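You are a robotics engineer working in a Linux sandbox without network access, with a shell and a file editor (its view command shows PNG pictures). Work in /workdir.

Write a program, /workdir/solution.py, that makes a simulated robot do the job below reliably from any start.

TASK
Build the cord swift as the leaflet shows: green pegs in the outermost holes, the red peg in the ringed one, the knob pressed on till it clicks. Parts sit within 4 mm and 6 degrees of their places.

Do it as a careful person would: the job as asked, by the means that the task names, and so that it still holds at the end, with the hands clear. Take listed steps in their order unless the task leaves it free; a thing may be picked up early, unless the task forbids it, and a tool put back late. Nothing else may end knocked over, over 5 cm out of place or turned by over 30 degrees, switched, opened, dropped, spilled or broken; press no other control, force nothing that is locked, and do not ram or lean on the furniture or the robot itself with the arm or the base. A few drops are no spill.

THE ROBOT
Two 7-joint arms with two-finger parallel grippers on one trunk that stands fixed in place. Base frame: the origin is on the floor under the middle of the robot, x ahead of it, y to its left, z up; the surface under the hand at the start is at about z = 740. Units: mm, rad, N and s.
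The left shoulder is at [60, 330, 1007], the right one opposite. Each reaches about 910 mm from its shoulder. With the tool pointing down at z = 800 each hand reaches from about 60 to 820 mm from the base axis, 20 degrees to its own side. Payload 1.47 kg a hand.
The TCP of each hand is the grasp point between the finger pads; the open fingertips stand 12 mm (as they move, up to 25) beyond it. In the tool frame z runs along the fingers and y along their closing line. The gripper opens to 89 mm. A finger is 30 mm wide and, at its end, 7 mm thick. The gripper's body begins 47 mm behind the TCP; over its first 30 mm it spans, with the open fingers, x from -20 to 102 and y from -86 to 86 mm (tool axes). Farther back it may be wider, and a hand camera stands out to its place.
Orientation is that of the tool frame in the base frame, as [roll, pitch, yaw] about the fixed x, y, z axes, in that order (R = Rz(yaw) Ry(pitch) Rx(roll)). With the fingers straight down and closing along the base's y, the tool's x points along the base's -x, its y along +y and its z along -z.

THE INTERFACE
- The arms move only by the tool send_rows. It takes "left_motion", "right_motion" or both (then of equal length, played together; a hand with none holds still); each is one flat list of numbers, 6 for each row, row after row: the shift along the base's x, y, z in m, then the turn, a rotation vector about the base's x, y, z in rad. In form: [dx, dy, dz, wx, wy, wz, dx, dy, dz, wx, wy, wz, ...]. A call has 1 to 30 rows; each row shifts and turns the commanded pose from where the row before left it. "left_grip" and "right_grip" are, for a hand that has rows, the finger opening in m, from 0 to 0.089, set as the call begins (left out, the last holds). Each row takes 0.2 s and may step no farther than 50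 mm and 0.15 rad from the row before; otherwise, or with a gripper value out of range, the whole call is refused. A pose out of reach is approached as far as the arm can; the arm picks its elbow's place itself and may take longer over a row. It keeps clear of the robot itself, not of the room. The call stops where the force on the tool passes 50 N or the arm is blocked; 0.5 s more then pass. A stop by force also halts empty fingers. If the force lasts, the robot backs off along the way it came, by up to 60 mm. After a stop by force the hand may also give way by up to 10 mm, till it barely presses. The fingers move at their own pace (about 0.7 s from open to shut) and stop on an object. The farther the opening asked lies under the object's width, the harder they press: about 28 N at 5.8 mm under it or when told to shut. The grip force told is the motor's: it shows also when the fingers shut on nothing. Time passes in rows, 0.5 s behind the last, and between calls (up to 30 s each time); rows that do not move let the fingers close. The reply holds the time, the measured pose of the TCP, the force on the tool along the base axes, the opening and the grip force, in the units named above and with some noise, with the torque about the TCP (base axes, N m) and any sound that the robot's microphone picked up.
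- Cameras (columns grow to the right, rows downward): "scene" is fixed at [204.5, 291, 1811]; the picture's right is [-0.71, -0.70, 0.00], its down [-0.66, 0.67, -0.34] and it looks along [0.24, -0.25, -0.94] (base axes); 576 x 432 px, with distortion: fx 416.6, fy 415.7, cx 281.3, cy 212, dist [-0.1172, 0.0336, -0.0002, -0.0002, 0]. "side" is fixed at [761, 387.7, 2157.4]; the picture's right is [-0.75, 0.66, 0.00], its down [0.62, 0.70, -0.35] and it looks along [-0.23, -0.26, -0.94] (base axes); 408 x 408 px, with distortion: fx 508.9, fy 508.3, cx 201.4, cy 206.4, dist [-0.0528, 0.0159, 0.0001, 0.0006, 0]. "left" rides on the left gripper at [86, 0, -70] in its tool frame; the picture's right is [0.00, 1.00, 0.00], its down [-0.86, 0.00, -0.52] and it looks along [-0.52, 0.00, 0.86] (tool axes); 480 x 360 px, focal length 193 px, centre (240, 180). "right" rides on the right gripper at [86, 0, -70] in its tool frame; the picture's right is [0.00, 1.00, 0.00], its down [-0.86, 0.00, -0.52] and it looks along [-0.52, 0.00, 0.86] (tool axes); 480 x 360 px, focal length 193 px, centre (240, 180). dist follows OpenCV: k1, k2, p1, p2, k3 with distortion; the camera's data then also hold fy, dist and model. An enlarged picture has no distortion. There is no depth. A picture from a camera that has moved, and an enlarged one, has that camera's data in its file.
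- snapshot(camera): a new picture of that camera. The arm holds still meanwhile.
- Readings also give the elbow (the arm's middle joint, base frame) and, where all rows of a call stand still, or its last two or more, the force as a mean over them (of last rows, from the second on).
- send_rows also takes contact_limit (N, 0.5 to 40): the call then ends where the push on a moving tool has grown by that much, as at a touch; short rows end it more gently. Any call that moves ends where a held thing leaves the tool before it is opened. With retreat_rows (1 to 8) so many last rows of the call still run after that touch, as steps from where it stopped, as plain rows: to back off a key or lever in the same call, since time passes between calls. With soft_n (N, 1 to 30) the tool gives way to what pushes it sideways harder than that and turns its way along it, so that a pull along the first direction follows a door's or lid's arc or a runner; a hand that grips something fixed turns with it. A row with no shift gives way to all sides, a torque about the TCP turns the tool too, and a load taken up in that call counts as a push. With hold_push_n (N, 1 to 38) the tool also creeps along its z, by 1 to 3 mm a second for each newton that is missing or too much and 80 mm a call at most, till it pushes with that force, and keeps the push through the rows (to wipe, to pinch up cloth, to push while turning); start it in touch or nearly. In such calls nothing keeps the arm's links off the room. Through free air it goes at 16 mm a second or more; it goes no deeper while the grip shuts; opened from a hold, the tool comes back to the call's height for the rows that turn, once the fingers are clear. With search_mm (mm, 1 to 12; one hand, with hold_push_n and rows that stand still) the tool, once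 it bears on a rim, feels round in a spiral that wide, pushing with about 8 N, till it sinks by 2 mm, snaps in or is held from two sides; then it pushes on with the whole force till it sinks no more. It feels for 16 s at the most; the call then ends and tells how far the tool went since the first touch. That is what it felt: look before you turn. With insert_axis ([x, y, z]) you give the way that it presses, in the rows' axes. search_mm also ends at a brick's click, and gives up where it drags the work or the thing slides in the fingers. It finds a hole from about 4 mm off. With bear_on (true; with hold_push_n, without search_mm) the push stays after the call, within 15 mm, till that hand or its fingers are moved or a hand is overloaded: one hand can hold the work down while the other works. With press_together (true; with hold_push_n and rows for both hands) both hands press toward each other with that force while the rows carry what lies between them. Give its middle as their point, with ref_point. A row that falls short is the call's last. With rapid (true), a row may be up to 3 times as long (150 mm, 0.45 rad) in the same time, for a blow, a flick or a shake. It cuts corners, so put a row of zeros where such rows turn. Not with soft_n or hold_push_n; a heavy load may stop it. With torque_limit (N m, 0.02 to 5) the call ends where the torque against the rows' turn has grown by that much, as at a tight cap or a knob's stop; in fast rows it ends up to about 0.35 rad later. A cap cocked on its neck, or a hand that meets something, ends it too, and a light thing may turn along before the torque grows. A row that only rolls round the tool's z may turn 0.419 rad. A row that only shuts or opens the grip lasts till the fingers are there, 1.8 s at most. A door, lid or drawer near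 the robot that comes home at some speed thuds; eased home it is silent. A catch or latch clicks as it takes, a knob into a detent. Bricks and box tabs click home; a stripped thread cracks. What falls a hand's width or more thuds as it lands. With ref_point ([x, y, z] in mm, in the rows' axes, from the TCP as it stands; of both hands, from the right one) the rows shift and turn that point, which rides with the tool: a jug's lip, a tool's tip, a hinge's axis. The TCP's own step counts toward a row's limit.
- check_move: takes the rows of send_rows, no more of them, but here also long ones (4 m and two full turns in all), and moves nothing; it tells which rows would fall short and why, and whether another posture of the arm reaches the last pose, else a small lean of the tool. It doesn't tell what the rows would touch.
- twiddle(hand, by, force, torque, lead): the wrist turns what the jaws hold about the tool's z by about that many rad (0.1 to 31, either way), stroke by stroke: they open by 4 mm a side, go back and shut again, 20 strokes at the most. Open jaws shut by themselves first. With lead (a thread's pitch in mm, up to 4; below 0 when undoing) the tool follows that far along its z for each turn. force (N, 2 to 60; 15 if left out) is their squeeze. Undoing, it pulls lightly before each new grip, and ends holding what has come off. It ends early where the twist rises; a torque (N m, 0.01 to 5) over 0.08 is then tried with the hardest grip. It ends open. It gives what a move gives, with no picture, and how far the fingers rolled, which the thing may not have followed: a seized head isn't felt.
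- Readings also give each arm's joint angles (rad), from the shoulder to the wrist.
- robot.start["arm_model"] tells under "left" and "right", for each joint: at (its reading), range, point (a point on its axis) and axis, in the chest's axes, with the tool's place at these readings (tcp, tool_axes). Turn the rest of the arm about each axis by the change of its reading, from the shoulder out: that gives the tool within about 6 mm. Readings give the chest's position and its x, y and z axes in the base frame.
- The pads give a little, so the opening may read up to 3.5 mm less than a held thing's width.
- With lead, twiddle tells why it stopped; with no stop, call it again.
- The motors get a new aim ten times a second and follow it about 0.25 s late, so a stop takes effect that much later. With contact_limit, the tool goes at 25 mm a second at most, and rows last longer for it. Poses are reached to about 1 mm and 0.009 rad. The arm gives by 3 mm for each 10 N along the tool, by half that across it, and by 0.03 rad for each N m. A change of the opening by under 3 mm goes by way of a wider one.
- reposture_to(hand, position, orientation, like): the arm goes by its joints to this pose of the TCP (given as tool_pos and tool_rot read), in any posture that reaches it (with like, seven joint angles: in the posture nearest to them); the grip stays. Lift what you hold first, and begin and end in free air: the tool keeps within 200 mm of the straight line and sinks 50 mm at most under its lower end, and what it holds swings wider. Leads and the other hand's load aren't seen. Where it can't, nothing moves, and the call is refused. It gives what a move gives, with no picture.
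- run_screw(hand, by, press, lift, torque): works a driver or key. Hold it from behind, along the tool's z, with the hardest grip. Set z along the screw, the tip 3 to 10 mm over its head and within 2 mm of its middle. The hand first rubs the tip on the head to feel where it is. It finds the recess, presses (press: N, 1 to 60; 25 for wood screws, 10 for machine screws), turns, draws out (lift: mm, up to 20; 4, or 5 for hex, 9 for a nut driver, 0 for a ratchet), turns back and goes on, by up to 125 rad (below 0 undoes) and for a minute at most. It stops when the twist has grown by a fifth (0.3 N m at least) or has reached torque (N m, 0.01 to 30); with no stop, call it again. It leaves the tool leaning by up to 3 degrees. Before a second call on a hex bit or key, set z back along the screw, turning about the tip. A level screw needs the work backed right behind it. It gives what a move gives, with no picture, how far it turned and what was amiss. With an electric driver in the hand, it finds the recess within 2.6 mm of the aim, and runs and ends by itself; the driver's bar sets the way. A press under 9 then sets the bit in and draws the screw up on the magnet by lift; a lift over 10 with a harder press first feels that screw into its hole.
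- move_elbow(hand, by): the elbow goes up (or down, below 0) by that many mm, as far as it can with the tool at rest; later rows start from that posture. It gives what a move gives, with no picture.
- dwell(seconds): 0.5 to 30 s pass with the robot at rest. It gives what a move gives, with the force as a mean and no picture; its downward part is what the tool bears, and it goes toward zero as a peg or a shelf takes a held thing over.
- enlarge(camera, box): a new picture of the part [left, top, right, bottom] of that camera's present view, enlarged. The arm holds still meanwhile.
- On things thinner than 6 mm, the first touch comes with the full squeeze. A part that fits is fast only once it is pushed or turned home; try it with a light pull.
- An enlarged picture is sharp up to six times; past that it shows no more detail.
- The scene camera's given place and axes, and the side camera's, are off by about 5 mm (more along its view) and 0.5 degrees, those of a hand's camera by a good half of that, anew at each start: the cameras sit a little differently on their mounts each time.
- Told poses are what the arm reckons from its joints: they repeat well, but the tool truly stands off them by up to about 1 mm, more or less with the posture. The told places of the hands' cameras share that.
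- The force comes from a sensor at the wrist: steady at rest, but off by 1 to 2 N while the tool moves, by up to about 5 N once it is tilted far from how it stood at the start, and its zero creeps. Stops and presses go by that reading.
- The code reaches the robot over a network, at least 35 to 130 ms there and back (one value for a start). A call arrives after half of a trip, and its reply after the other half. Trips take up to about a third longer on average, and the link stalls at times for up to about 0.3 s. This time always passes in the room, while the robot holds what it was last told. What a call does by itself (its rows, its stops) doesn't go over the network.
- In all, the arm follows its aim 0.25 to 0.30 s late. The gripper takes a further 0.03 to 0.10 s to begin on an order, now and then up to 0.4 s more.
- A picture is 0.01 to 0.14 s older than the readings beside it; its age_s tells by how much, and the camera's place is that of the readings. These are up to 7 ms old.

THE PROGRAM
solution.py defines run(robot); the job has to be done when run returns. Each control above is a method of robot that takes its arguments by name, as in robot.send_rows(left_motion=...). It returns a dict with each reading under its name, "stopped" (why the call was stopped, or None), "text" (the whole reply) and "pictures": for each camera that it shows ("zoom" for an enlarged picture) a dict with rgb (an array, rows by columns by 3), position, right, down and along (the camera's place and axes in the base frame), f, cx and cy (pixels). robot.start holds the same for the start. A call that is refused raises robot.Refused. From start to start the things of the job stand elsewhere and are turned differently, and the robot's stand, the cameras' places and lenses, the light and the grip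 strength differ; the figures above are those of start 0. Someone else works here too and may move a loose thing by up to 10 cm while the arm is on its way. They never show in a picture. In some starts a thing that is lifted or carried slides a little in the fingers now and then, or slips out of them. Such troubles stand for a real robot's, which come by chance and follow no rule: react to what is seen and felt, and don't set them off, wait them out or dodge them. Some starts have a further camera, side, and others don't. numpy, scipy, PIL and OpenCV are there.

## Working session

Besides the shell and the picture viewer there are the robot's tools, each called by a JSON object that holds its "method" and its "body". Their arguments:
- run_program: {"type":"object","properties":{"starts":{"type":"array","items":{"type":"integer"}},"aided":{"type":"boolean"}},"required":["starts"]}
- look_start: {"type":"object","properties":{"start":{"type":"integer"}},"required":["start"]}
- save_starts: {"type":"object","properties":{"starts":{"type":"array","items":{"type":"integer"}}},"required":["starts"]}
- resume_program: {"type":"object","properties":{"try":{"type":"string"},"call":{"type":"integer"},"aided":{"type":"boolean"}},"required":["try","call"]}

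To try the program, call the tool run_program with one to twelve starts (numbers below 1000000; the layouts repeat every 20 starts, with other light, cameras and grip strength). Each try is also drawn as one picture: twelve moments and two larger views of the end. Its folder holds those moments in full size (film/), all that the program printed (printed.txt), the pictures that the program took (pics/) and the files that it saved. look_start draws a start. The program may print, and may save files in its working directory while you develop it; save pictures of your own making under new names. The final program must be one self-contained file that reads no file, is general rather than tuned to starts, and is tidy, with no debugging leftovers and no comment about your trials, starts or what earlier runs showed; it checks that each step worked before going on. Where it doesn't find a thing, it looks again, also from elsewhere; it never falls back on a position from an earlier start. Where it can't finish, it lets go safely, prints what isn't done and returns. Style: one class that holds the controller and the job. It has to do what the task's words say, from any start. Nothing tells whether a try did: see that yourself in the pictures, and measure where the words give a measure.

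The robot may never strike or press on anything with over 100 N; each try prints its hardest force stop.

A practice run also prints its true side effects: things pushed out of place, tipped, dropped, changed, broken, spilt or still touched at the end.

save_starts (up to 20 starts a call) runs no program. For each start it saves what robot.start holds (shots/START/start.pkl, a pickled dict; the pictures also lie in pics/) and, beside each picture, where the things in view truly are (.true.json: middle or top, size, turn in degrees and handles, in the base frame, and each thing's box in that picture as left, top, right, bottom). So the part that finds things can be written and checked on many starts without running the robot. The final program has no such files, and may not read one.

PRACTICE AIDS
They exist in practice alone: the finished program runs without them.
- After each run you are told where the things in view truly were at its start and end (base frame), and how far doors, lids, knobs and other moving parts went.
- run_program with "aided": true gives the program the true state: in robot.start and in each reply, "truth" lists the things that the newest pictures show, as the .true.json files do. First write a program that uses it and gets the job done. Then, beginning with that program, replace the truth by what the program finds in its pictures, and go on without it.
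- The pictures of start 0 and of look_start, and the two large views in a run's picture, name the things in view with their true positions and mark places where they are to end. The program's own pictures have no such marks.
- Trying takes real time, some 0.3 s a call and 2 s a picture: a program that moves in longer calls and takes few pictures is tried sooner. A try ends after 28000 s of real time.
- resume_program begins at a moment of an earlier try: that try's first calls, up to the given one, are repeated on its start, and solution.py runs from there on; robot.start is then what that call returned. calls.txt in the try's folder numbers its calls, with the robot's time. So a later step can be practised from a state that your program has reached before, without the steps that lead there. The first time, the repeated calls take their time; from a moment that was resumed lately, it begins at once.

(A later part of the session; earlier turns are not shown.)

{"method": "run_program", "body": {"starts": [620,622,623,624,625,626,627,628,630,631], "aided": true}}

```text
start 620: the program ran to its end; ended at 1867 s after 1205 calls; force stops 0; side effects: none; picture: runs/036_start620/film.png
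truly, at the start (base frame, mm): pale swift foot middle [485.0, 78.0, 754.0], turned 155.0 degrees; dark swift foot middle [437.0, 223.0, 754.0], turned -11.0 degrees; white spacer middle [296.0, 41.0, 750.0], turned 30.0 degrees; pale swift arm middle [566.0, 397.0, 750.0], turned -33.0 degrees; dark swift arm middle [435.0, -177.0, 750.0], turned 11.0 degrees; long green peg middle [450.0, -278.0, 803.0], turned -95.0 degrees; long green peg middle [498.0, -282.0, 803.0], turned -95.0 degrees; long green peg middle [593.0, -290.0, 803.0], turned -95.0 degrees; long green peg middle [641.0, -294.0, 803.0], turned -95.0 degrees; short red peg middle [545.0, -286.0, 778.0], turned -95.0 degrees; brass collar middle [254.0, -352.0, 745.0], turned -178.0 degrees; steel axle middle [689.0, -298.0, 792.0], turned -95.0 degrees; yellow ball knob middle [387.0, -375.0, 754.0], turned 74.0 degrees; peg block middle [569.0, -288.0, 754.0], turned -5.0 degrees; cord swift leaflet middle [759.0, 49.0, 873.0], turned -89.0 degrees
truly, at the end (base frame, mm): pale swift foot middle [438.0, 30.0, 754.0], turned -135.0 degrees; dark swift foot middle [438.0, 30.0, 754.0], turned -45.0 degrees; white spacer middle [438.0, 30.0, 778.0], turned 34.0 degrees; pale swift arm middle [439.0, 31.0, 798.0], turned -136.0 degrees; dark swift arm middle [430.0, -10.0, 812.0], turned -44.0 degrees; long green peg middle [450.0, -278.0, 803.0], turned -95.0 degrees; long green peg middle [497.0, -282.0, 803.0], turned -95.0 degrees; long green peg middle [593.0, -290.0, 803.0], turned -95.0 degrees; long green peg middle [641.0, -294.0, 803.0], turned -95.0 degrees; short red peg middle [545.0, -286.0, 778.0], turned -95.0 degrees; brass collar middle [254.0, -352.0, 745.0], turned -178.0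 degrees; steel axle middle [439.0, 30.0, 787.0], turned 33.0 degrees; yellow ball knob middle [387.0, -375.0, 754.0], turned 74.0 degrees
Trouble: the axle has slipped (injected)
Trouble: the axle was not found
Trouble: the pale arm has slipped (injected)
Trouble: the fingers did not get hold of the pale arm
Trouble: the dark arm has slipped (injected)
Trouble: the dark arm was not found
Trouble: the dark arm was not found
Trouble: the dark arm was not found
Trouble: the fingers did not get hold of the dark arm
Trouble: the fingers did not get hold of the dark arm
Not put on: dark arm, collar, knob, green peg 1, green peg 2, green peg 3, green peg 4, red peg.

start 622: the program ran to its end; ended at 766 s after 540 calls; force stops 0; side effects: none; picture: runs/036_start622/film.png
truly, at the start (base frame, mm): pale swift foot middle [651.0, 76.0, 754.0], turned -82.0 degrees; dark swift foot middle [651.0, 543.0, 754.0], turned -1.0 degrees; white spacer middle [612.0, 347.0, 750.0], turned -174.0 degrees; pale swift arm middle [656.0, 452.0, 750.0], turned 10.0 degrees; dark swift arm middle [749.0, 59.0, 750.0], turned -89.0 degrees; long green peg middle [490.0, -205.0, 803.0], turned -109.0 degrees; long green peg middle [536.0, -220.0, 803.0], turned -109.0 degrees; long green peg middle [627.0, -251.0, 803.0], turned -109.0 degrees; long green peg middle [672.0, -266.0, 803.0], turned -109.0 degrees; short red peg middle [581.0, -235.0, 778.0], turned -109.0 degrees; brass collar middle [619.0, -116.0, 745.0], turned -100.0 degrees; steel axle middle [717.0, -281.0, 792.0], turned -109.0 degrees; yellow ball knob middle [552.0, -11.0, 754.0], turned 12.0 degrees; peg block middle [604.0, -243.0, 754.0], turned -19.0 degrees
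truly, at the end (base frame, mm): pale swift foot middle [556.0, -3.0, 754.0], turned -45.0 degrees; dark swift foot middle [556.0, -3.0, 754.0], turned 45.0 degrees; white spacer middle [556.0, -4.0, 778.0], turned 146.0 degrees; pale swift arm middle [555.0, -4.0, 798.0], turned -45.0 degrees; dark swift arm middle [555.0, -4.0, 798.0], turned 45.0 degrees; long green peg middle [669.0, -116.0, 849.0], turned -70.0 degrees; long green peg middle [442.0, 109.0, 849.0], turned -77.0 degrees; long green peg middle [668.0, 109.0, 849.0], turned -15.0 degrees; long green peg middle [442.0, -117.0, 849.0], turned -76.0 degrees; short red peg middle [612.0, 52.0, 824.0], turned -54.0 degrees; brass collar middle [555.0, -4.0, 813.0], turned -84.0 degrees; steel axle middle [556.0, -4.0, 787.0], turned -78.0 degrees; yellow ball knob middle [555.0, -4.0, 833.0], turned -20.0 degrees
Trouble: the green peg 3 has slipped (injected)
The swift is built.

start 623: the program ran to its end; ended at 791 s after 616 calls; force stops 0; side effects: none; picture: runs/036_start623/film.png
truly, at the start (base frame, mm): pale swift foot middle [652.0, 164.0, 754.0], turned 3.0 degrees; dark swift foot middle [657.0, 269.0, 754.0], turned -3.0 degrees; white spacer middle [487.0, 69.0, 750.0], turned -28.0 degrees; pale swift arm middle [705.0, 440.0, 750.0], turned -177.0 degrees; dark swift arm middle [678.0, -163.0, 750.0], turned -4.0 degrees; long green peg middle [506.0, -243.0, 803.0], turned -89.0 degrees; long green peg middle [554.0, -242.0, 803.0], turned -89.0 degrees; long green peg middle [650.0, -241.0, 803.0], turned -89.0 degrees; long green peg middle [698.0, -241.0, 803.0], turned -89.0 degrees; short red peg middle [602.0, -242.0, 778.0], turned -89.0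 degrees; brass collar middle [796.0, 52.0, 745.0], turned -25.0 degrees; steel axle middle [746.0, -240.0, 792.0], turned -89.0 degrees; yellow ball knob middle [533.0, -383.0, 754.0], turned -172.0 degrees; peg block middle [626.0, -241.0, 754.0], turned 1.0 degrees
truly, at the end (base frame, mm): pale swift foot middle [556.0, 9.0, 754.0], turned -135.0 degrees; dark swift foot middle [556.0, 9.0, 754.0], turned -45.0 degrees; white spacer middle [557.0, 9.0, 778.0], turned -51.0 degrees; pale swift arm middle [558.0, 9.0, 798.0], turned -134.0 degrees; dark swift arm middle [558.0, 9.0, 798.0], turned -44.0 degrees; long green peg middle [670.0, 123.0, 849.0], turned -146.0 degrees; long green peg middle [446.0, -106.0, 849.0], turned -64.0 degrees; long green peg middle [672.0, -103.0, 849.0], turned -78.0 degrees; long green peg middle [443.0, 120.0, 849.0], turned -136.0 degrees; short red peg middle [615.0, -47.0, 824.0], turned -156.0 degrees; brass collar middle [558.0, 9.0, 813.0], turned 23.0 degrees; steel axle middle [557.0, 9.0, 787.0], turned -14.0 degrees; yellow ball knob middle [559.0, 9.0, 833.0], turned 133.0 degrees
Trouble: the axle has slipped (injected)
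Trouble: the knob has slipped (injected)
Trouble: the green peg 4 has slipped (injected)
The swift is built.

start 624: the program ran to its end; ended at 838 s after 597 calls; force stops 0; side effects: none; picture: runs/036_start624/film.png
truly, at the start (base frame, mm): pale swift foot middle [512.0, 41.0, 754.0], turned -88.0 degrees; dark swift foot middle [477.0, 271.0, 754.0], turned -4.0 degrees; white spacer middle [328.0, 19.0, 750.0], turned -178.0 degrees; pale swift arm middle [488.0, 422.0, 750.0], turned 171.0 degrees; dark swift arm middle [420.0, 41.0, 750.0], turned -80.0 degrees; long green peg middle [429.0, -265.0, 803.0], turned -107.0 degrees; long green peg middle [475.0, -279.0, 803.0], turned -107.0 degrees; long green peg middle [567.0, -307.0, 803.0], turned -107.0 degrees; long green peg middle [613.0, -322.0, 803.0], turned -107.0 degrees; short red peg middle [521.0, -293.0, 778.0], turned -107.0 degrees; brass collar middle [502.0, 340.0, 745.0], turned 60.0 degrees; steel axle middle [659.0, -336.0, 792.0], turned -107.0 degrees; yellow ball knob middle [621.0, -49.0, 754.0], turned 0.0 degrees; peg block middle [544.0, -300.0, 754.0], turned -17.0 degrees; cord swift leaflet middle [792.0, 69.0, 873.0], turned -83.0 degrees
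truly, at the end (base frame, mm): pale swift foot middle [466.0, -33.0, 754.0], turned -60.0 degrees; dark swift foot middle [466.0, -33.0, 754.0], turned 30.0 degrees; white spacer middle [467.0, -32.0, 778.0], turned 168.0 degrees; pale swift arm middle [467.0, -33.0, 798.0], turned 120.0 degrees; dark swift arm middle [466.0, -33.0, 798.0], turned -150.0 degrees; long green peg middle [546.0, -172.0, 849.0], turned -76.0 degrees; long green peg middle [387.0, 106.0, 849.0], turned -60.0 degrees; long green peg middle [327.0, -112.0, 849.0], turned -135.0 degrees; long green peg middle [605.0, 47.0, 849.0], turned -74.0 degrees; short red peg middle [397.0, -72.0, 824.0], turned -31.0 degrees; brass collar middle [466.0, -33.0, 813.0], turned 10.0 degrees; steel axle middle [466.0, -33.0, 787.0], turned -50.0 degrees; yellow ball knob middle [466.0, -33.0, 833.0], turned 0.0 degrees
Trouble: the dark arm has slipped out of the fingers
Trouble: the spacer has slipped (injected)
Trouble: the green peg 3 has slipped (injected)
The swift is built.

start 625: the program ran to its end; ended at 945 s after 662 calls; force stops 0; side effects: none; picture: runs/036_start625/film.png
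truly, at the start (base frame, mm): pale swift foot middle [502.0, -105.0, 754.0], turned -82.0 degrees; dark swift foot middle [487.0, 215.0, 754.0], turned 5.0 degrees; white spacer middle [654.0, 62.0, 750.0], turned 74.0 degrees; pale swift arm middle [481.0, 316.0, 750.0], turned 171.0 degrees; dark swift arm middle [535.0, -306.0, 750.0], turned -3.0 degrees; long green peg middle [445.0, -407.0, 803.0], turned -82.0 degrees; long green peg middle [492.0, -400.0, 803.0], turned -82.0 degrees; long green peg middle [587.0, -387.0, 803.0], turned -82.0 degrees; long green peg middle [635.0, -381.0, 803.0], turned -82.0 degrees; short red peg middle [540.0, -394.0, 778.0], turned -82.0 degrees; brass collar middle [608.0, -93.0, 745.0], turned 17.0 degrees; steel axle middle [683.0, -374.0, 792.0], turned -82.0 degrees; yellow ball knob middle [414.0, -79.0, 754.0], turned 7.0 degrees; peg block middle [564.0, -391.0, 754.0], turned 8.0 degrees
truly, at the end (base frame, mm): pale swift foot middle [526.0, 8.0, 754.0], turned -15.0 degrees; dark swift foot middle [526.0, 8.0, 754.0], turned -105.0 degrees; white spacer middle [526.0, 7.0, 778.0], turned 6.0 degrees; pale swift arm middle [525.0, 6.0, 798.0], turned 164.0 degrees; dark swift arm middle [526.0, 6.0, 798.0], turned 73.0 degrees; long green peg middle [679.0, -39.0, 849.0], turned -58.0 degrees; long green peg middle [372.0, 52.0, 849.0], turned -58.0 degrees; long green peg middle [571.0, 160.0, 849.0], turned -45.0 degrees; long green peg middle [480.0, -147.0, 849.0], turned -50.0 degrees; short red peg middle [548.0, 83.0, 824.0], turned -133.0 degrees; brass collar middle [525.0, 6.0, 813.0], turned -43.0 degrees; steel axle middle [526.0, 7.0, 787.0], turned -72.0 degrees; yellow ball knob middle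 [525.0, 5.0, 833.0], turned -33.0 degrees
Trouble: the spacer has slipped (injected)
Trouble: the red peg has slipped (injected)
Trouble: the red peg does not go into its place
The swift is built.

start 626: the program ran to its end; ended at 714 s after 515 calls; force stops 0; side effects: none; picture: runs/036_start626/film.png
truly, at the start (base frame, mm): pale swift foot middle [727.0, 173.0, 754.0], turned 65.0 degrees; dark swift foot middle [586.0, 517.0, 754.0], turned -180.0 degrees; white spacer middle [599.0, 163.0, 750.0], turned 85.0 degrees; pale swift arm middle [628.0, 366.0, 750.0], turned 8.0 degrees; dark swift arm middle [669.0, -131.0, 750.0], turned -1.0 degrees; long green peg middle [602.0, -198.0, 803.0], turned -99.0 degrees; long green peg middle [649.0, -206.0, 803.0], turned -99.0 degrees; long green peg middle [744.0, -221.0, 803.0], turned -99.0 degrees; long green peg middle [791.0, -229.0, 803.0], turned -99.0 degrees; short red peg middle [696.0, -213.0, 778.0], turned -99.0 degrees; brass collar middle [590.0, -14.0, 745.0], turned 54.0 degrees; steel axle middle [838.0, -237.0, 792.0], turned -99.0 degrees; yellow ball knob middle [686.0, -19.0, 754.0], turned -158.0 degrees; peg block middle [720.0, -217.0, 754.0], turned -9.0 degrees
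truly, at the end (base frame, mm): pale swift foot middle [561.0, 2.0, 754.0], turned -45.0 degrees; dark swift foot middle [561.0, 2.0, 754.0], turned -135.0 degrees; white spacer middle [560.0, 2.0, 778.0], turned 57.0 degrees; pale swift arm middle [559.0, 2.0, 798.0], turned -46.0 degrees; dark swift arm middle [559.0, 1.0, 798.0], turned 44.0 degrees; long green peg middle [672.0, -113.0, 849.0], turned -51.0 degrees; long green peg middle [447.0, 116.0, 849.0], turned -80.0 degrees; long green peg middle [674.0, 113.0, 849.0], turned -51.0 degrees; long green peg middle [445.0, -111.0, 849.0], turned -44.0 degrees; short red peg middle [616.0, 57.0, 824.0], turned -97.0 degrees; brass collar middle [560.0, 1.0, 813.0], turned -22.0 degrees; steel axle middle [560.0, 2.0, 787.0], turned -12.0 degrees; yellow ball knob middle [559.0, 2.0, 833.0], turned -144.0 degrees
Trouble: the collar has slipped (injected)
The swift is built.

start 627: the program ran to its end; ended at 2083 s after 1602 calls; force stops 0; side effects: none; picture: runs/036_start627/film.png
truly, at the start (base frame, mm): pale swift foot middle [613.0, 0.0, 754.0], turned 66.0 degrees; dark swift foot middle [501.0, 221.0, 754.0], turned -1.0 degrees; white spacer middle [486.0, -149.0, 750.0], turned -80.0 degrees; pale swift arm middle [568.0, 334.0, 750.0], turned 170.0 degrees; dark swift arm middle [679.0, -262.0, 750.0], turned 8.0 degrees; long green peg middle [514.0, -367.0, 803.0], turned -115.0 degrees; long green peg middle [558.0, -388.0, 803.0], turned -115.0 degrees; long green peg middle [644.0, -429.0, 803.0], turned -115.0 degrees; long green peg middle [688.0, -450.0, 803.0], turned -115.0 degrees; short red peg middle [601.0, -408.0, 778.0], turned -115.0 degrees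; brass collar middle [492.0, 23.0, 745.0], turned 40.0 degrees; steel axle middle [731.0, -470.0, 792.0], turned -115.0 degrees; yellow ball knob middle [406.0, 85.0, 754.0], turned 83.0 degrees; peg block middle [623.0, -419.0, 754.0], turned -25.0 degrees
truly, at the end (base frame, mm): pale swift foot middle [512.0, -127.0, 754.0], turned 60.0 degrees; dark swift foot middle [512.0, -127.0, 754.0], turned -29.0 degrees; white spacer middle [513.0, -127.0, 778.0], turned -113.0 degrees; pale swift arm middle [514.0, -127.0, 798.0], turned 75.0 degrees; dark swift arm middle [514.0, -127.0, 798.0], turned -15.0 degrees; long green peg middle [514.0, -367.0, 803.0], turned -115.0 degrees; long green peg middle [558.0, -388.0, 803.0], turned -115.0 degrees; long green peg middle [644.0, -429.0, 803.0], turned -115.0 degrees; long green peg middle [688.0, -450.0, 803.0], turned -115.0 degrees; short red peg middle [601.0, -408.0, 778.0], turned -115.0 degrees; brass collar middle [514.0, -127.0, 813.0], turned -34.0 degrees; steel axle middle [513.0, -127.0, 787.0], turned -64.0 degrees; yellow ball knob middle [484.0, 150.0, 753.0], turned 42.0 degrees
Trouble: the dark foot has slipped (injected)
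Trouble: the collar has slipped (injected)
Trouble: the knob does not go into its place
Trouble: the fingers did not get hold of the knob
Trouble: the knob has slipped (injected)
Trouble: the knob does not go into its place
Trouble: the knob does not go into its place
Trouble: the knob does not go into its place
Trouble: the knob does not go into its place
Trouble: the knob does not go into its place
Trouble: the knob does not go into its place
Trouble: the knob has not stayed where it was put
Trouble: the knob does not go into its place
Trouble: the knob does not go into its place
Not put on: knob, green peg 1, green peg 2, green peg 3, green peg 4, red peg.

start 628: the program ran to its end; ended at 1601 s after 1147 calls; force stops 0; side effects: none; picture: runs/036_start628/film.png
truly, at the start (base frame, mm): pale swift foot middle [668.0, 14.0, 754.0], turned 54.0 degrees; dark swift foot middle [710.0, 278.0, 754.0], turned 4.0 degrees; white spacer middle [513.0, 239.0, 750.0], turned -50.0 degrees; pale swift arm middle [732.0, 417.0, 750.0], turned 15.0 degrees; dark swift arm middle [634.0, -226.0, 750.0], turned 0.0 degrees; long green peg middle [489.0, -289.0, 803.0], turned -90.0 degrees; long green peg middle [537.0, -290.0, 803.0], turned -90.0 degrees; long green peg middle [633.0, -290.0, 803.0], turned -90.0 degrees; long green peg middle [681.0, -290.0, 803.0], turned -90.0 degrees; short red peg middle [585.0, -290.0, 778.0], turned -90.0 degrees; brass collar middle [656.0, 178.0, 745.0], turned -156.0 degrees; steel axle middle [729.0, -290.0, 792.0], turned -90.0 degrees; yellow ball knob middle [816.0, -45.0, 754.0], turned -151.0 degrees
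truly, at the end (base frame, mm): pale swift foot middle [579.0, -36.0, 754.0], turned -45.0 degrees; dark swift foot middle [579.0, -36.0, 754.0], turned 45.0 degrees; white spacer middle [580.0, -37.0, 778.0], turned -8.0 degrees; pale swift arm middle [580.0, -37.0, 798.0], turned -45.0 degrees; dark swift arm middle [580.0, -37.0, 798.0], turned 45.0 degrees; long green peg middle [467.0, 76.0, 849.0], turned -45.0 degrees; long green peg middle [693.0, -150.0, 849.0], turned -46.0 degrees; long green peg middle [692.0, 77.0, 849.0], turned 29.0 degrees; long green peg middle [467.0, -150.0, 849.0], turned -112.0 degrees; short red peg middle [636.0, 20.0, 824.0], turned -61.0 degrees; brass collar middle [580.0, -37.0, 813.0], turned -112.0 degrees; steel axle middle [580.0, -36.0, 787.0], turned -56.0 degrees; yellow ball knob middle [580.0, -37.0, 833.0], turned 36.0 degrees
Trouble: the spacer has slipped (injected)
Trouble: the pale arm has slipped (injected)
Trouble: the knob has slipped (injected)
Trouble: the fingers met something over the knob
Trouble: the fingers met something over the knob
Trouble: the fingers met something over the knob
Trouble: the green peg 4 has slipped (injected)
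The swift is built.

start 630: the program ran to its end; ended at 898 s after 732 calls; force stops 0; side effects: none; picture: runs/036_start630/film.png
truly, at the start (base frame, mm): pale swift foot middle [486.0, 182.0, 754.0], turned 177.0 degrees; dark swift foot middle [518.0, 303.0, 754.0], turned -14.0 degrees; white spacer middle [312.0, 264.0, 750.0], turned -74.0 degrees; pale swift arm middle [487.0, 495.0, 750.0], turned 141.0 degrees; dark swift arm middle [569.0, -23.0, 750.0], turned -127.0 degrees; long green peg middle [285.0, -238.0, 803.0], turned -87.0 degrees; long green peg middle [333.0, -235.0, 803.0], turned -87.0 degrees; long green peg middle [429.0, -231.0, 803.0], turned -87.0 degrees; long green peg middle [477.0, -229.0, 803.0], turned -87.0 degrees; short red peg middle [381.0, -233.0, 778.0], turned -87.0 degrees; brass collar middle [379.0, -113.0, 745.0], turned -122.0 degrees; steel axle middle [525.0, -226.0, 792.0], turned -87.0 degrees; yellow ball knob middle [423.0, -351.0, 754.0], turned 145.0 degrees; peg block middle [405.0, -232.0, 754.0], turned 3.0 degrees; cord swift leaflet middle [811.0, 128.0, 873.0], turned -90.0 degrees
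truly, at the end (base frame, mm): pale swift foot middle [378.0, 37.0, 754.0], turned -135.0 degrees; dark swift foot middle [378.0, 37.0, 754.0], turned -45.0 degrees; white spacer middle [312.0, 264.0, 750.0], turned -74.0 degrees; pale swift arm middle [487.0, 495.0, 750.0], turned 141.0 degrees; dark swift arm middle [569.0, -23.0, 750.0], turned -127.0 degrees; long green peg middle [285.0, -238.0, 803.0], turned -87.0 degrees; long green peg middle [333.0, -235.0, 803.0], turned -87.0 degrees; long green peg middle [429.0, -231.0, 803.0], turned -87.0 degrees; long green peg middle [477.0, -229.0, 803.0], turned -87.0 degrees; short red peg middle [381.0, -233.0, 778.0], turned -87.0 degrees; brass collar middle [379.0, -113.0, 745.0], turned -122.0 degrees; steel axle middle [509.0, -187.0, 765.0], turned -142.0 degrees; yellow ball knob middle [423.0, -351.0, 754.0], turned 145.0 degrees
Trouble: the axle has slipped (injected)
Trouble: the fingers met something over the axle
Trouble: the axle was not found
Trouble: the axle was not found
Trouble: the axle was not found
Trouble: the axle was not found
Not put on: axle, spacer, pale arm, dark arm, collar, knob, green peg 1, green peg 2, green peg 3, green peg 4, red peg.

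start 631: the program ran to its end; ended at 839 s after 579 calls; force stops 0; side effects: none; picture: runs/036_start631/film.png
truly, at the start (base frame, mm): pale swift foot middle [567.0, 178.0, 754.0], turned 173.0 degrees; dark swift foot middle [612.0, 301.0, 754.0], turned 2.0 degrees; white spacer middle [581.0, 28.0, 750.0], turned 69.0 degrees; pale swift arm middle [577.0, 395.0, 750.0], turned 4.0 degrees; dark swift arm middle [658.0, -130.0, 750.0], turned -21.0 degrees; long green peg middle [468.0, -314.0, 803.0], turned -76.0 degrees; long green peg middle [514.0, -303.0, 803.0], turned -76.0 degrees; long green peg middle [608.0, -279.0, 803.0], turned -76.0 degrees; long green peg middle [654.0, -267.0, 803.0], turned -76.0 degrees; short red peg middle [561.0, -291.0, 778.0], turned -76.0 degrees; brass collar middle [486.0, 19.0, 745.0], turned 143.0 degrees; steel axle middle [701.0, -256.0, 792.0], turned -76.0 degrees; yellow ball knob middle [697.0, 11.0, 754.0], turned 36.0 degrees; peg block middle [584.0, -285.0, 754.0], turned 14.0 degrees
truly, at the end (base frame, mm): pale swift foot middle [548.0, -48.0, 754.0], turned 150.0 degrees; dark swift foot middle [548.0, -48.0, 754.0], turned -120.0 degrees; white spacer middle [549.0, -48.0, 778.0], turned 113.0 degrees; pale swift arm middle [549.0, -48.0, 798.0], turned -29.0 degrees; dark swift arm middle [549.0, -48.0, 798.0], turned -119.0 degrees; long green peg middle [688.0, -126.0, 849.0], turned -54.0 degrees; long green peg middle [410.0, 31.0, 849.0], turned -53.0 degrees; long green peg middle [472.0, -188.0, 849.0], turned -78.0 degrees; long green peg middle [626.0, 92.0, 849.0], turned -88.0 degrees; short red peg middle [510.0, -118.0, 824.0], turned -45.0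 degrees; brass collar middle [549.0, -48.0, 813.0], turned 131.0 degrees; steel axle middle [548.0, -48.0, 787.0], turned -61.0 degrees; yellow ball knob middle [549.0, -48.0, 833.0], turned 6.0 degrees
Trouble: the dark arm has slipped (injected)
Trouble: the green peg 1 has slipped (injected)
The swift is built.
```

```bash
cd /workdir; cat lg.sh; cat mk.sh; wc -l part*.py; sh lg.sh 036 627 "knob" 60 200
```

```text
# lg.sh RUN START from-pattern [lines]
awk -v p="$3" 'index($0,p){f=1} f' runs/$1_start$2/log.txt | head -${4:-30} | sed "s/{.contact_limit.: \([0-9.]*\)}/L\1/; s/{.hold_push_n.*}/PUSH/; s/(right hand)://; s/(left hand)://; s/  */ /g; s/\[ /[/g; s/ t=[0-9.]*//; s/ w=/ w/; s/ r=\[[^]]*\] STOP/ STOP/" | cut -c1-${5:-140}
cd /workdir; cat part1.py part2.py part3.py part4.py > g.py; cat g.py dev.py | sed "s/^#INJECT#/$1/" > solution.py
  444 part1.py
  217 part2.py
  168 part3.py
  778 part4.py
 1607 total
 fit#17 knob q=0.82 d=[-3.2 1.7 0. ] r=[0. -0. 0.] mid=[404.8 85.7 751. ] yaw=0.0 lean=0
 missing []
ASIDE spacer 0 #36
TAKE spacer #36 r p=[370.6 -314.7 1220.1] F=[0. -0.1 -0.2] w88.9 cost 5.1 tilt 0.00 yaw 0.27 open 63.0 at [0. 0. 26.]
 truth white spacer [486.0, -149.0, 750.0] -80.0 0 [740.0, 760.0]
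 fit#18 spacer q=0.88 d=[-0. 0.2 0. ] r=[0. -0. -1.4] mid=[485.2 -148.9 750. ] yaw=-0.7 lean=0
 #45 r p=[485.1 -148.6 765.5] F=[-0.1 -0.1 -0.5] w50.2 e=[0.1 0.2 0.2] 
LEAVE spacer #45 ()
 truth white spacer [394.0, -325.0, 780.0] -79.0 0 [770.0, 791.0]
 fit#19 spacer q=0.80 d=[-0.2 0.1 -0.7] r=[0.1 0.3 0. ] mid=[393.7 -325.6 781.4] yaw=-0.2 lean=1
 fit#20 spacer q=0.80 d=[-0.3 0.1 -7.6] r=[0.1 0.3 0. ] mid=[393.6 -325.7 781.3] yaw=-0.2 lean=1
 fit#21 spacer q=0.37 d=[-3.4 0.1 -10.3] r=[0. 3.6 0. ] mid=[391.5 -326.2 777. ] yaw=-0.3 lean=4
 fit#22 spacer q=0.80 d=[-0.2 0.1 -2.6] r=[0.1 0.3 0. ] mid=[393.7 -325.6 781.3] yaw=-0.2 lean=1
 #50 r p=[394.9 -326. 775.5] F=[-0.2 0.1 -0.3] w50.2 L3.5 e=[0.61 -0.2 -1.4 ] 
 #53 r p=[393.9 -325.6 765.5] F=[-0.1 -0.3 0.1] w50.2 L3.5 e=[-0.39 0.2 3.6 ] STOP row 2 
 truth white spacer [394.0, -325.0, 750.0] -79.0 0 [740.0, 760.0]
 fit#23 spacer q=0.92 d=[-0.4 0.3 0. ] r=[0. -0. -0.2] mid=[393.6 -325.7 750. ] yaw=-0.2 lean=0
TAKE pale foot #57 r p=[393.4 -325.5 825.7] F=[-0.1 0.1 -0.5] w63.5 cost 4.0 tilt 0.00 yaw 1.16 open 53.0 at [0. 0. 28.]
 truth pale swift foot [613.0, 0.0, 754.0] 66.0 0 [740.0, 768.0]
 fit#24 pale foot q=0.78 d=[-0.1 -0.1 -0. ] r=[0. -0. -0.2] mid=[612.4 -0.1 754. ] yaw=66.0 lean=0
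 #65 r p=[612.2 -0.3 768.1] F=[0.2 0.2 0. ] w39.9 e=[0.3 -0.4 0.9] 
LEAVE pale foot #65 ()
 truth pale swift foot [513.0, -126.0, 784.0] 60.0 0 [770.0, 798.0]
 fit#25 pale foot q=0.88 d=[0.3 0. 0.3] r=[0. 0.3 0. ] mid=[513.7 -126.1 784. ] yaw=60.0 lean=0
 fit#26 pale foot q=0.88 d=[0.2 0. -6.6] r=[0. 0.3 0. ] mid=[513.7 -126.2 783.9] yaw=60.0 lean=0
 fit#27 pale foot q=0.62 d=[1.6 0.4 -12. ] r=[-0. 1.5 -0.2] mid=[514.8 -125. 782.3] yaw=60.3 lean=1
 fit#28 pale foot q=0.09 d=[-2.3 -0. -5.6] r=[-0. -1.6 0. ] mid=[512.1 -128.8 768.9] yaw=60.0 lean=2
 fit#29 pale foot q=0.88 d=[0.3 0. -1.7] r=[0. 0.3 0. ] mid=[513.7 -126.1 784. ] yaw=60.0 lean=0
 #70 r p=[514.7 -126.3 780.7] F=[0.2 -0.3 -1.9] w39.9 L3.5 e=[0.97 0.1 0.27] 
 #73 r p=[514.7 -126.7 767.9] F=[-0.3 -0.1 -1.1] w39.9 L3.5 e=[0.97 -0.3 2.47] STOP row 2 
 truth pale swift foot [515.0, -126.0, 754.0] 60.0 0 [740.0, 768.0]
 fit#30 pale foot q=0.83 d=[0.1 -0.8 0. ] r=[0. -0. -0.] mid=[514.7 -126.3 754. ] yaw=60.0 lean=0
TAKE dark foot #77 l p=[370.4 315.1 1219.5] F=[0.4 0. 0.1] w88.9 cost 7.1 tilt 0.00 yaw -0.01 open 53.0 at [-56. 0. 28.]
 truth dark swift foot [501.0, 221.0, 754.0] -1.0 0 [740.0, 768.0]
 fit#31 dark foot q=0.97 d=[0.1 0.2 -0. ] r=[0. -0. -0.1] mid=[501.3 221.2 754. ] yaw=-0.6 lean=0
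 #87 l p=[445.8 221.7 768.1] F=[0.4 0.2 0.1] w39.9 e=[0. 0.1 0.1] 
LEAVE dark foot #87 ('pale foot', 28)
INJECT drop dark foot #89 l p=[454.2 93.7 827.7] F=[0.5 0.1 -1.4] w39.9
TROUBLE RuntimeError('the dark foot has slipped (injected)') #91
SURVEY #93
 fit#32 pale foot q=0.67 d=[0.7 -1.3 0. ] r=[-0. -0. -1.1] mid=[514.5 -126.1 754. ] yaw=60.1 lean=0
 fit#33 pale foot q=0.23 d=[-1.6 2.6 0. ] r=[-0. 0. -0.5] mid=[619.9 326.8 754. ] yaw=-10.3 lean=0
 fit#34 dark foot q=0.67 d=[-0. 1.3 0. ] r=[0. -0. 1.6] mid=[498.5 73.2 754. ] yaw=-23.6 lean=0
 fit#35 dark foot q=0.28 d=[7.4 6.1 -0. ] r=[0. 0. 1.] mid=[630.4 -262.8 754. ] yaw=9.7 lean=0
 fit#36 pale arm q=0.55 d=[0.6 0.4 0. ] r=[0. 0. -0.2] mid=[567.6 336.3 750. ] yaw=-10.0 lean=0
 fit#37 pale arm q=0.27 d=[0.3 0.8 0. ] r=[-0. 0. 0.1] mid=[624.6 -434.4 750. ] yaw=-25.3 lean=0
 fit#38 dark arm q=0.65 d=[-2. 2.6 0. ] r=[-0. -0. -0.2] mid=[678.6 -261.7 750. ] yaw=7.8 lean=0
 fit#39 dark arm q=0.22 d=[0.3 -1. -0. ] r=[-0. -0. 0.4] mid=[608.8 -397. 750. ] yaw=-25.0 lean=0
 fit#40 block q=0.78 d=[-2.1 1.4 0. ] r=[0. -0. -2.3] mid=[622.6 -417.9 754. ] yaw=-25.4 lean=0
 fit#41 spacer q=0.88 d=[1.1 2.5 -0. ] r=[-0. 0. -1.4] mid=[394.1 -324.5 750. ] yaw=-1.4 lean=0
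 fit#42 spacer q=0.17 d=[5. 2.9 0. ] r=[-0. 0. -0.7] mid=[1010. -72.1 750. ] yaw=-0.7 lean=0
 fit#43 collar q=0.26 d=[-2. -5.7 0. ] r=[0. 0. 2.5] mid=[367. 60.3 745. ] yaw=2.5 lean=0
 fit#44 collar q=0.71 d=[-0.8 -0.6 0. ] r=[0. -0. 1.9] mid=[491.2 23.4 745. ] yaw=1.9 lean=0
 fit#45 knob q=0.45 d=[-2.8 0.1 0. ] r=[-0. 0. 0.] mid=[369.2 69.1 751. ] yaw=0.0 lean=0
SEARCH dark foot #111 snap 1
 fit#46 dark foot q=0.76 d=[-0.4 -0.2 2.2] r=[-0.5 -0.2 0.1] mid=[498.1 73.3 756.2] yaw=-23.5 lean=1
 hunt [499.0, 72.0, 758.0] 8 0.75
 hunt [500.0, 72.0, 759.0] 8 0.83
 presence dark foot 0.91 398
 truth dark swift foot [499.0, 73.0, 754.0] -24.0 0 [740.0, 768.0]
```

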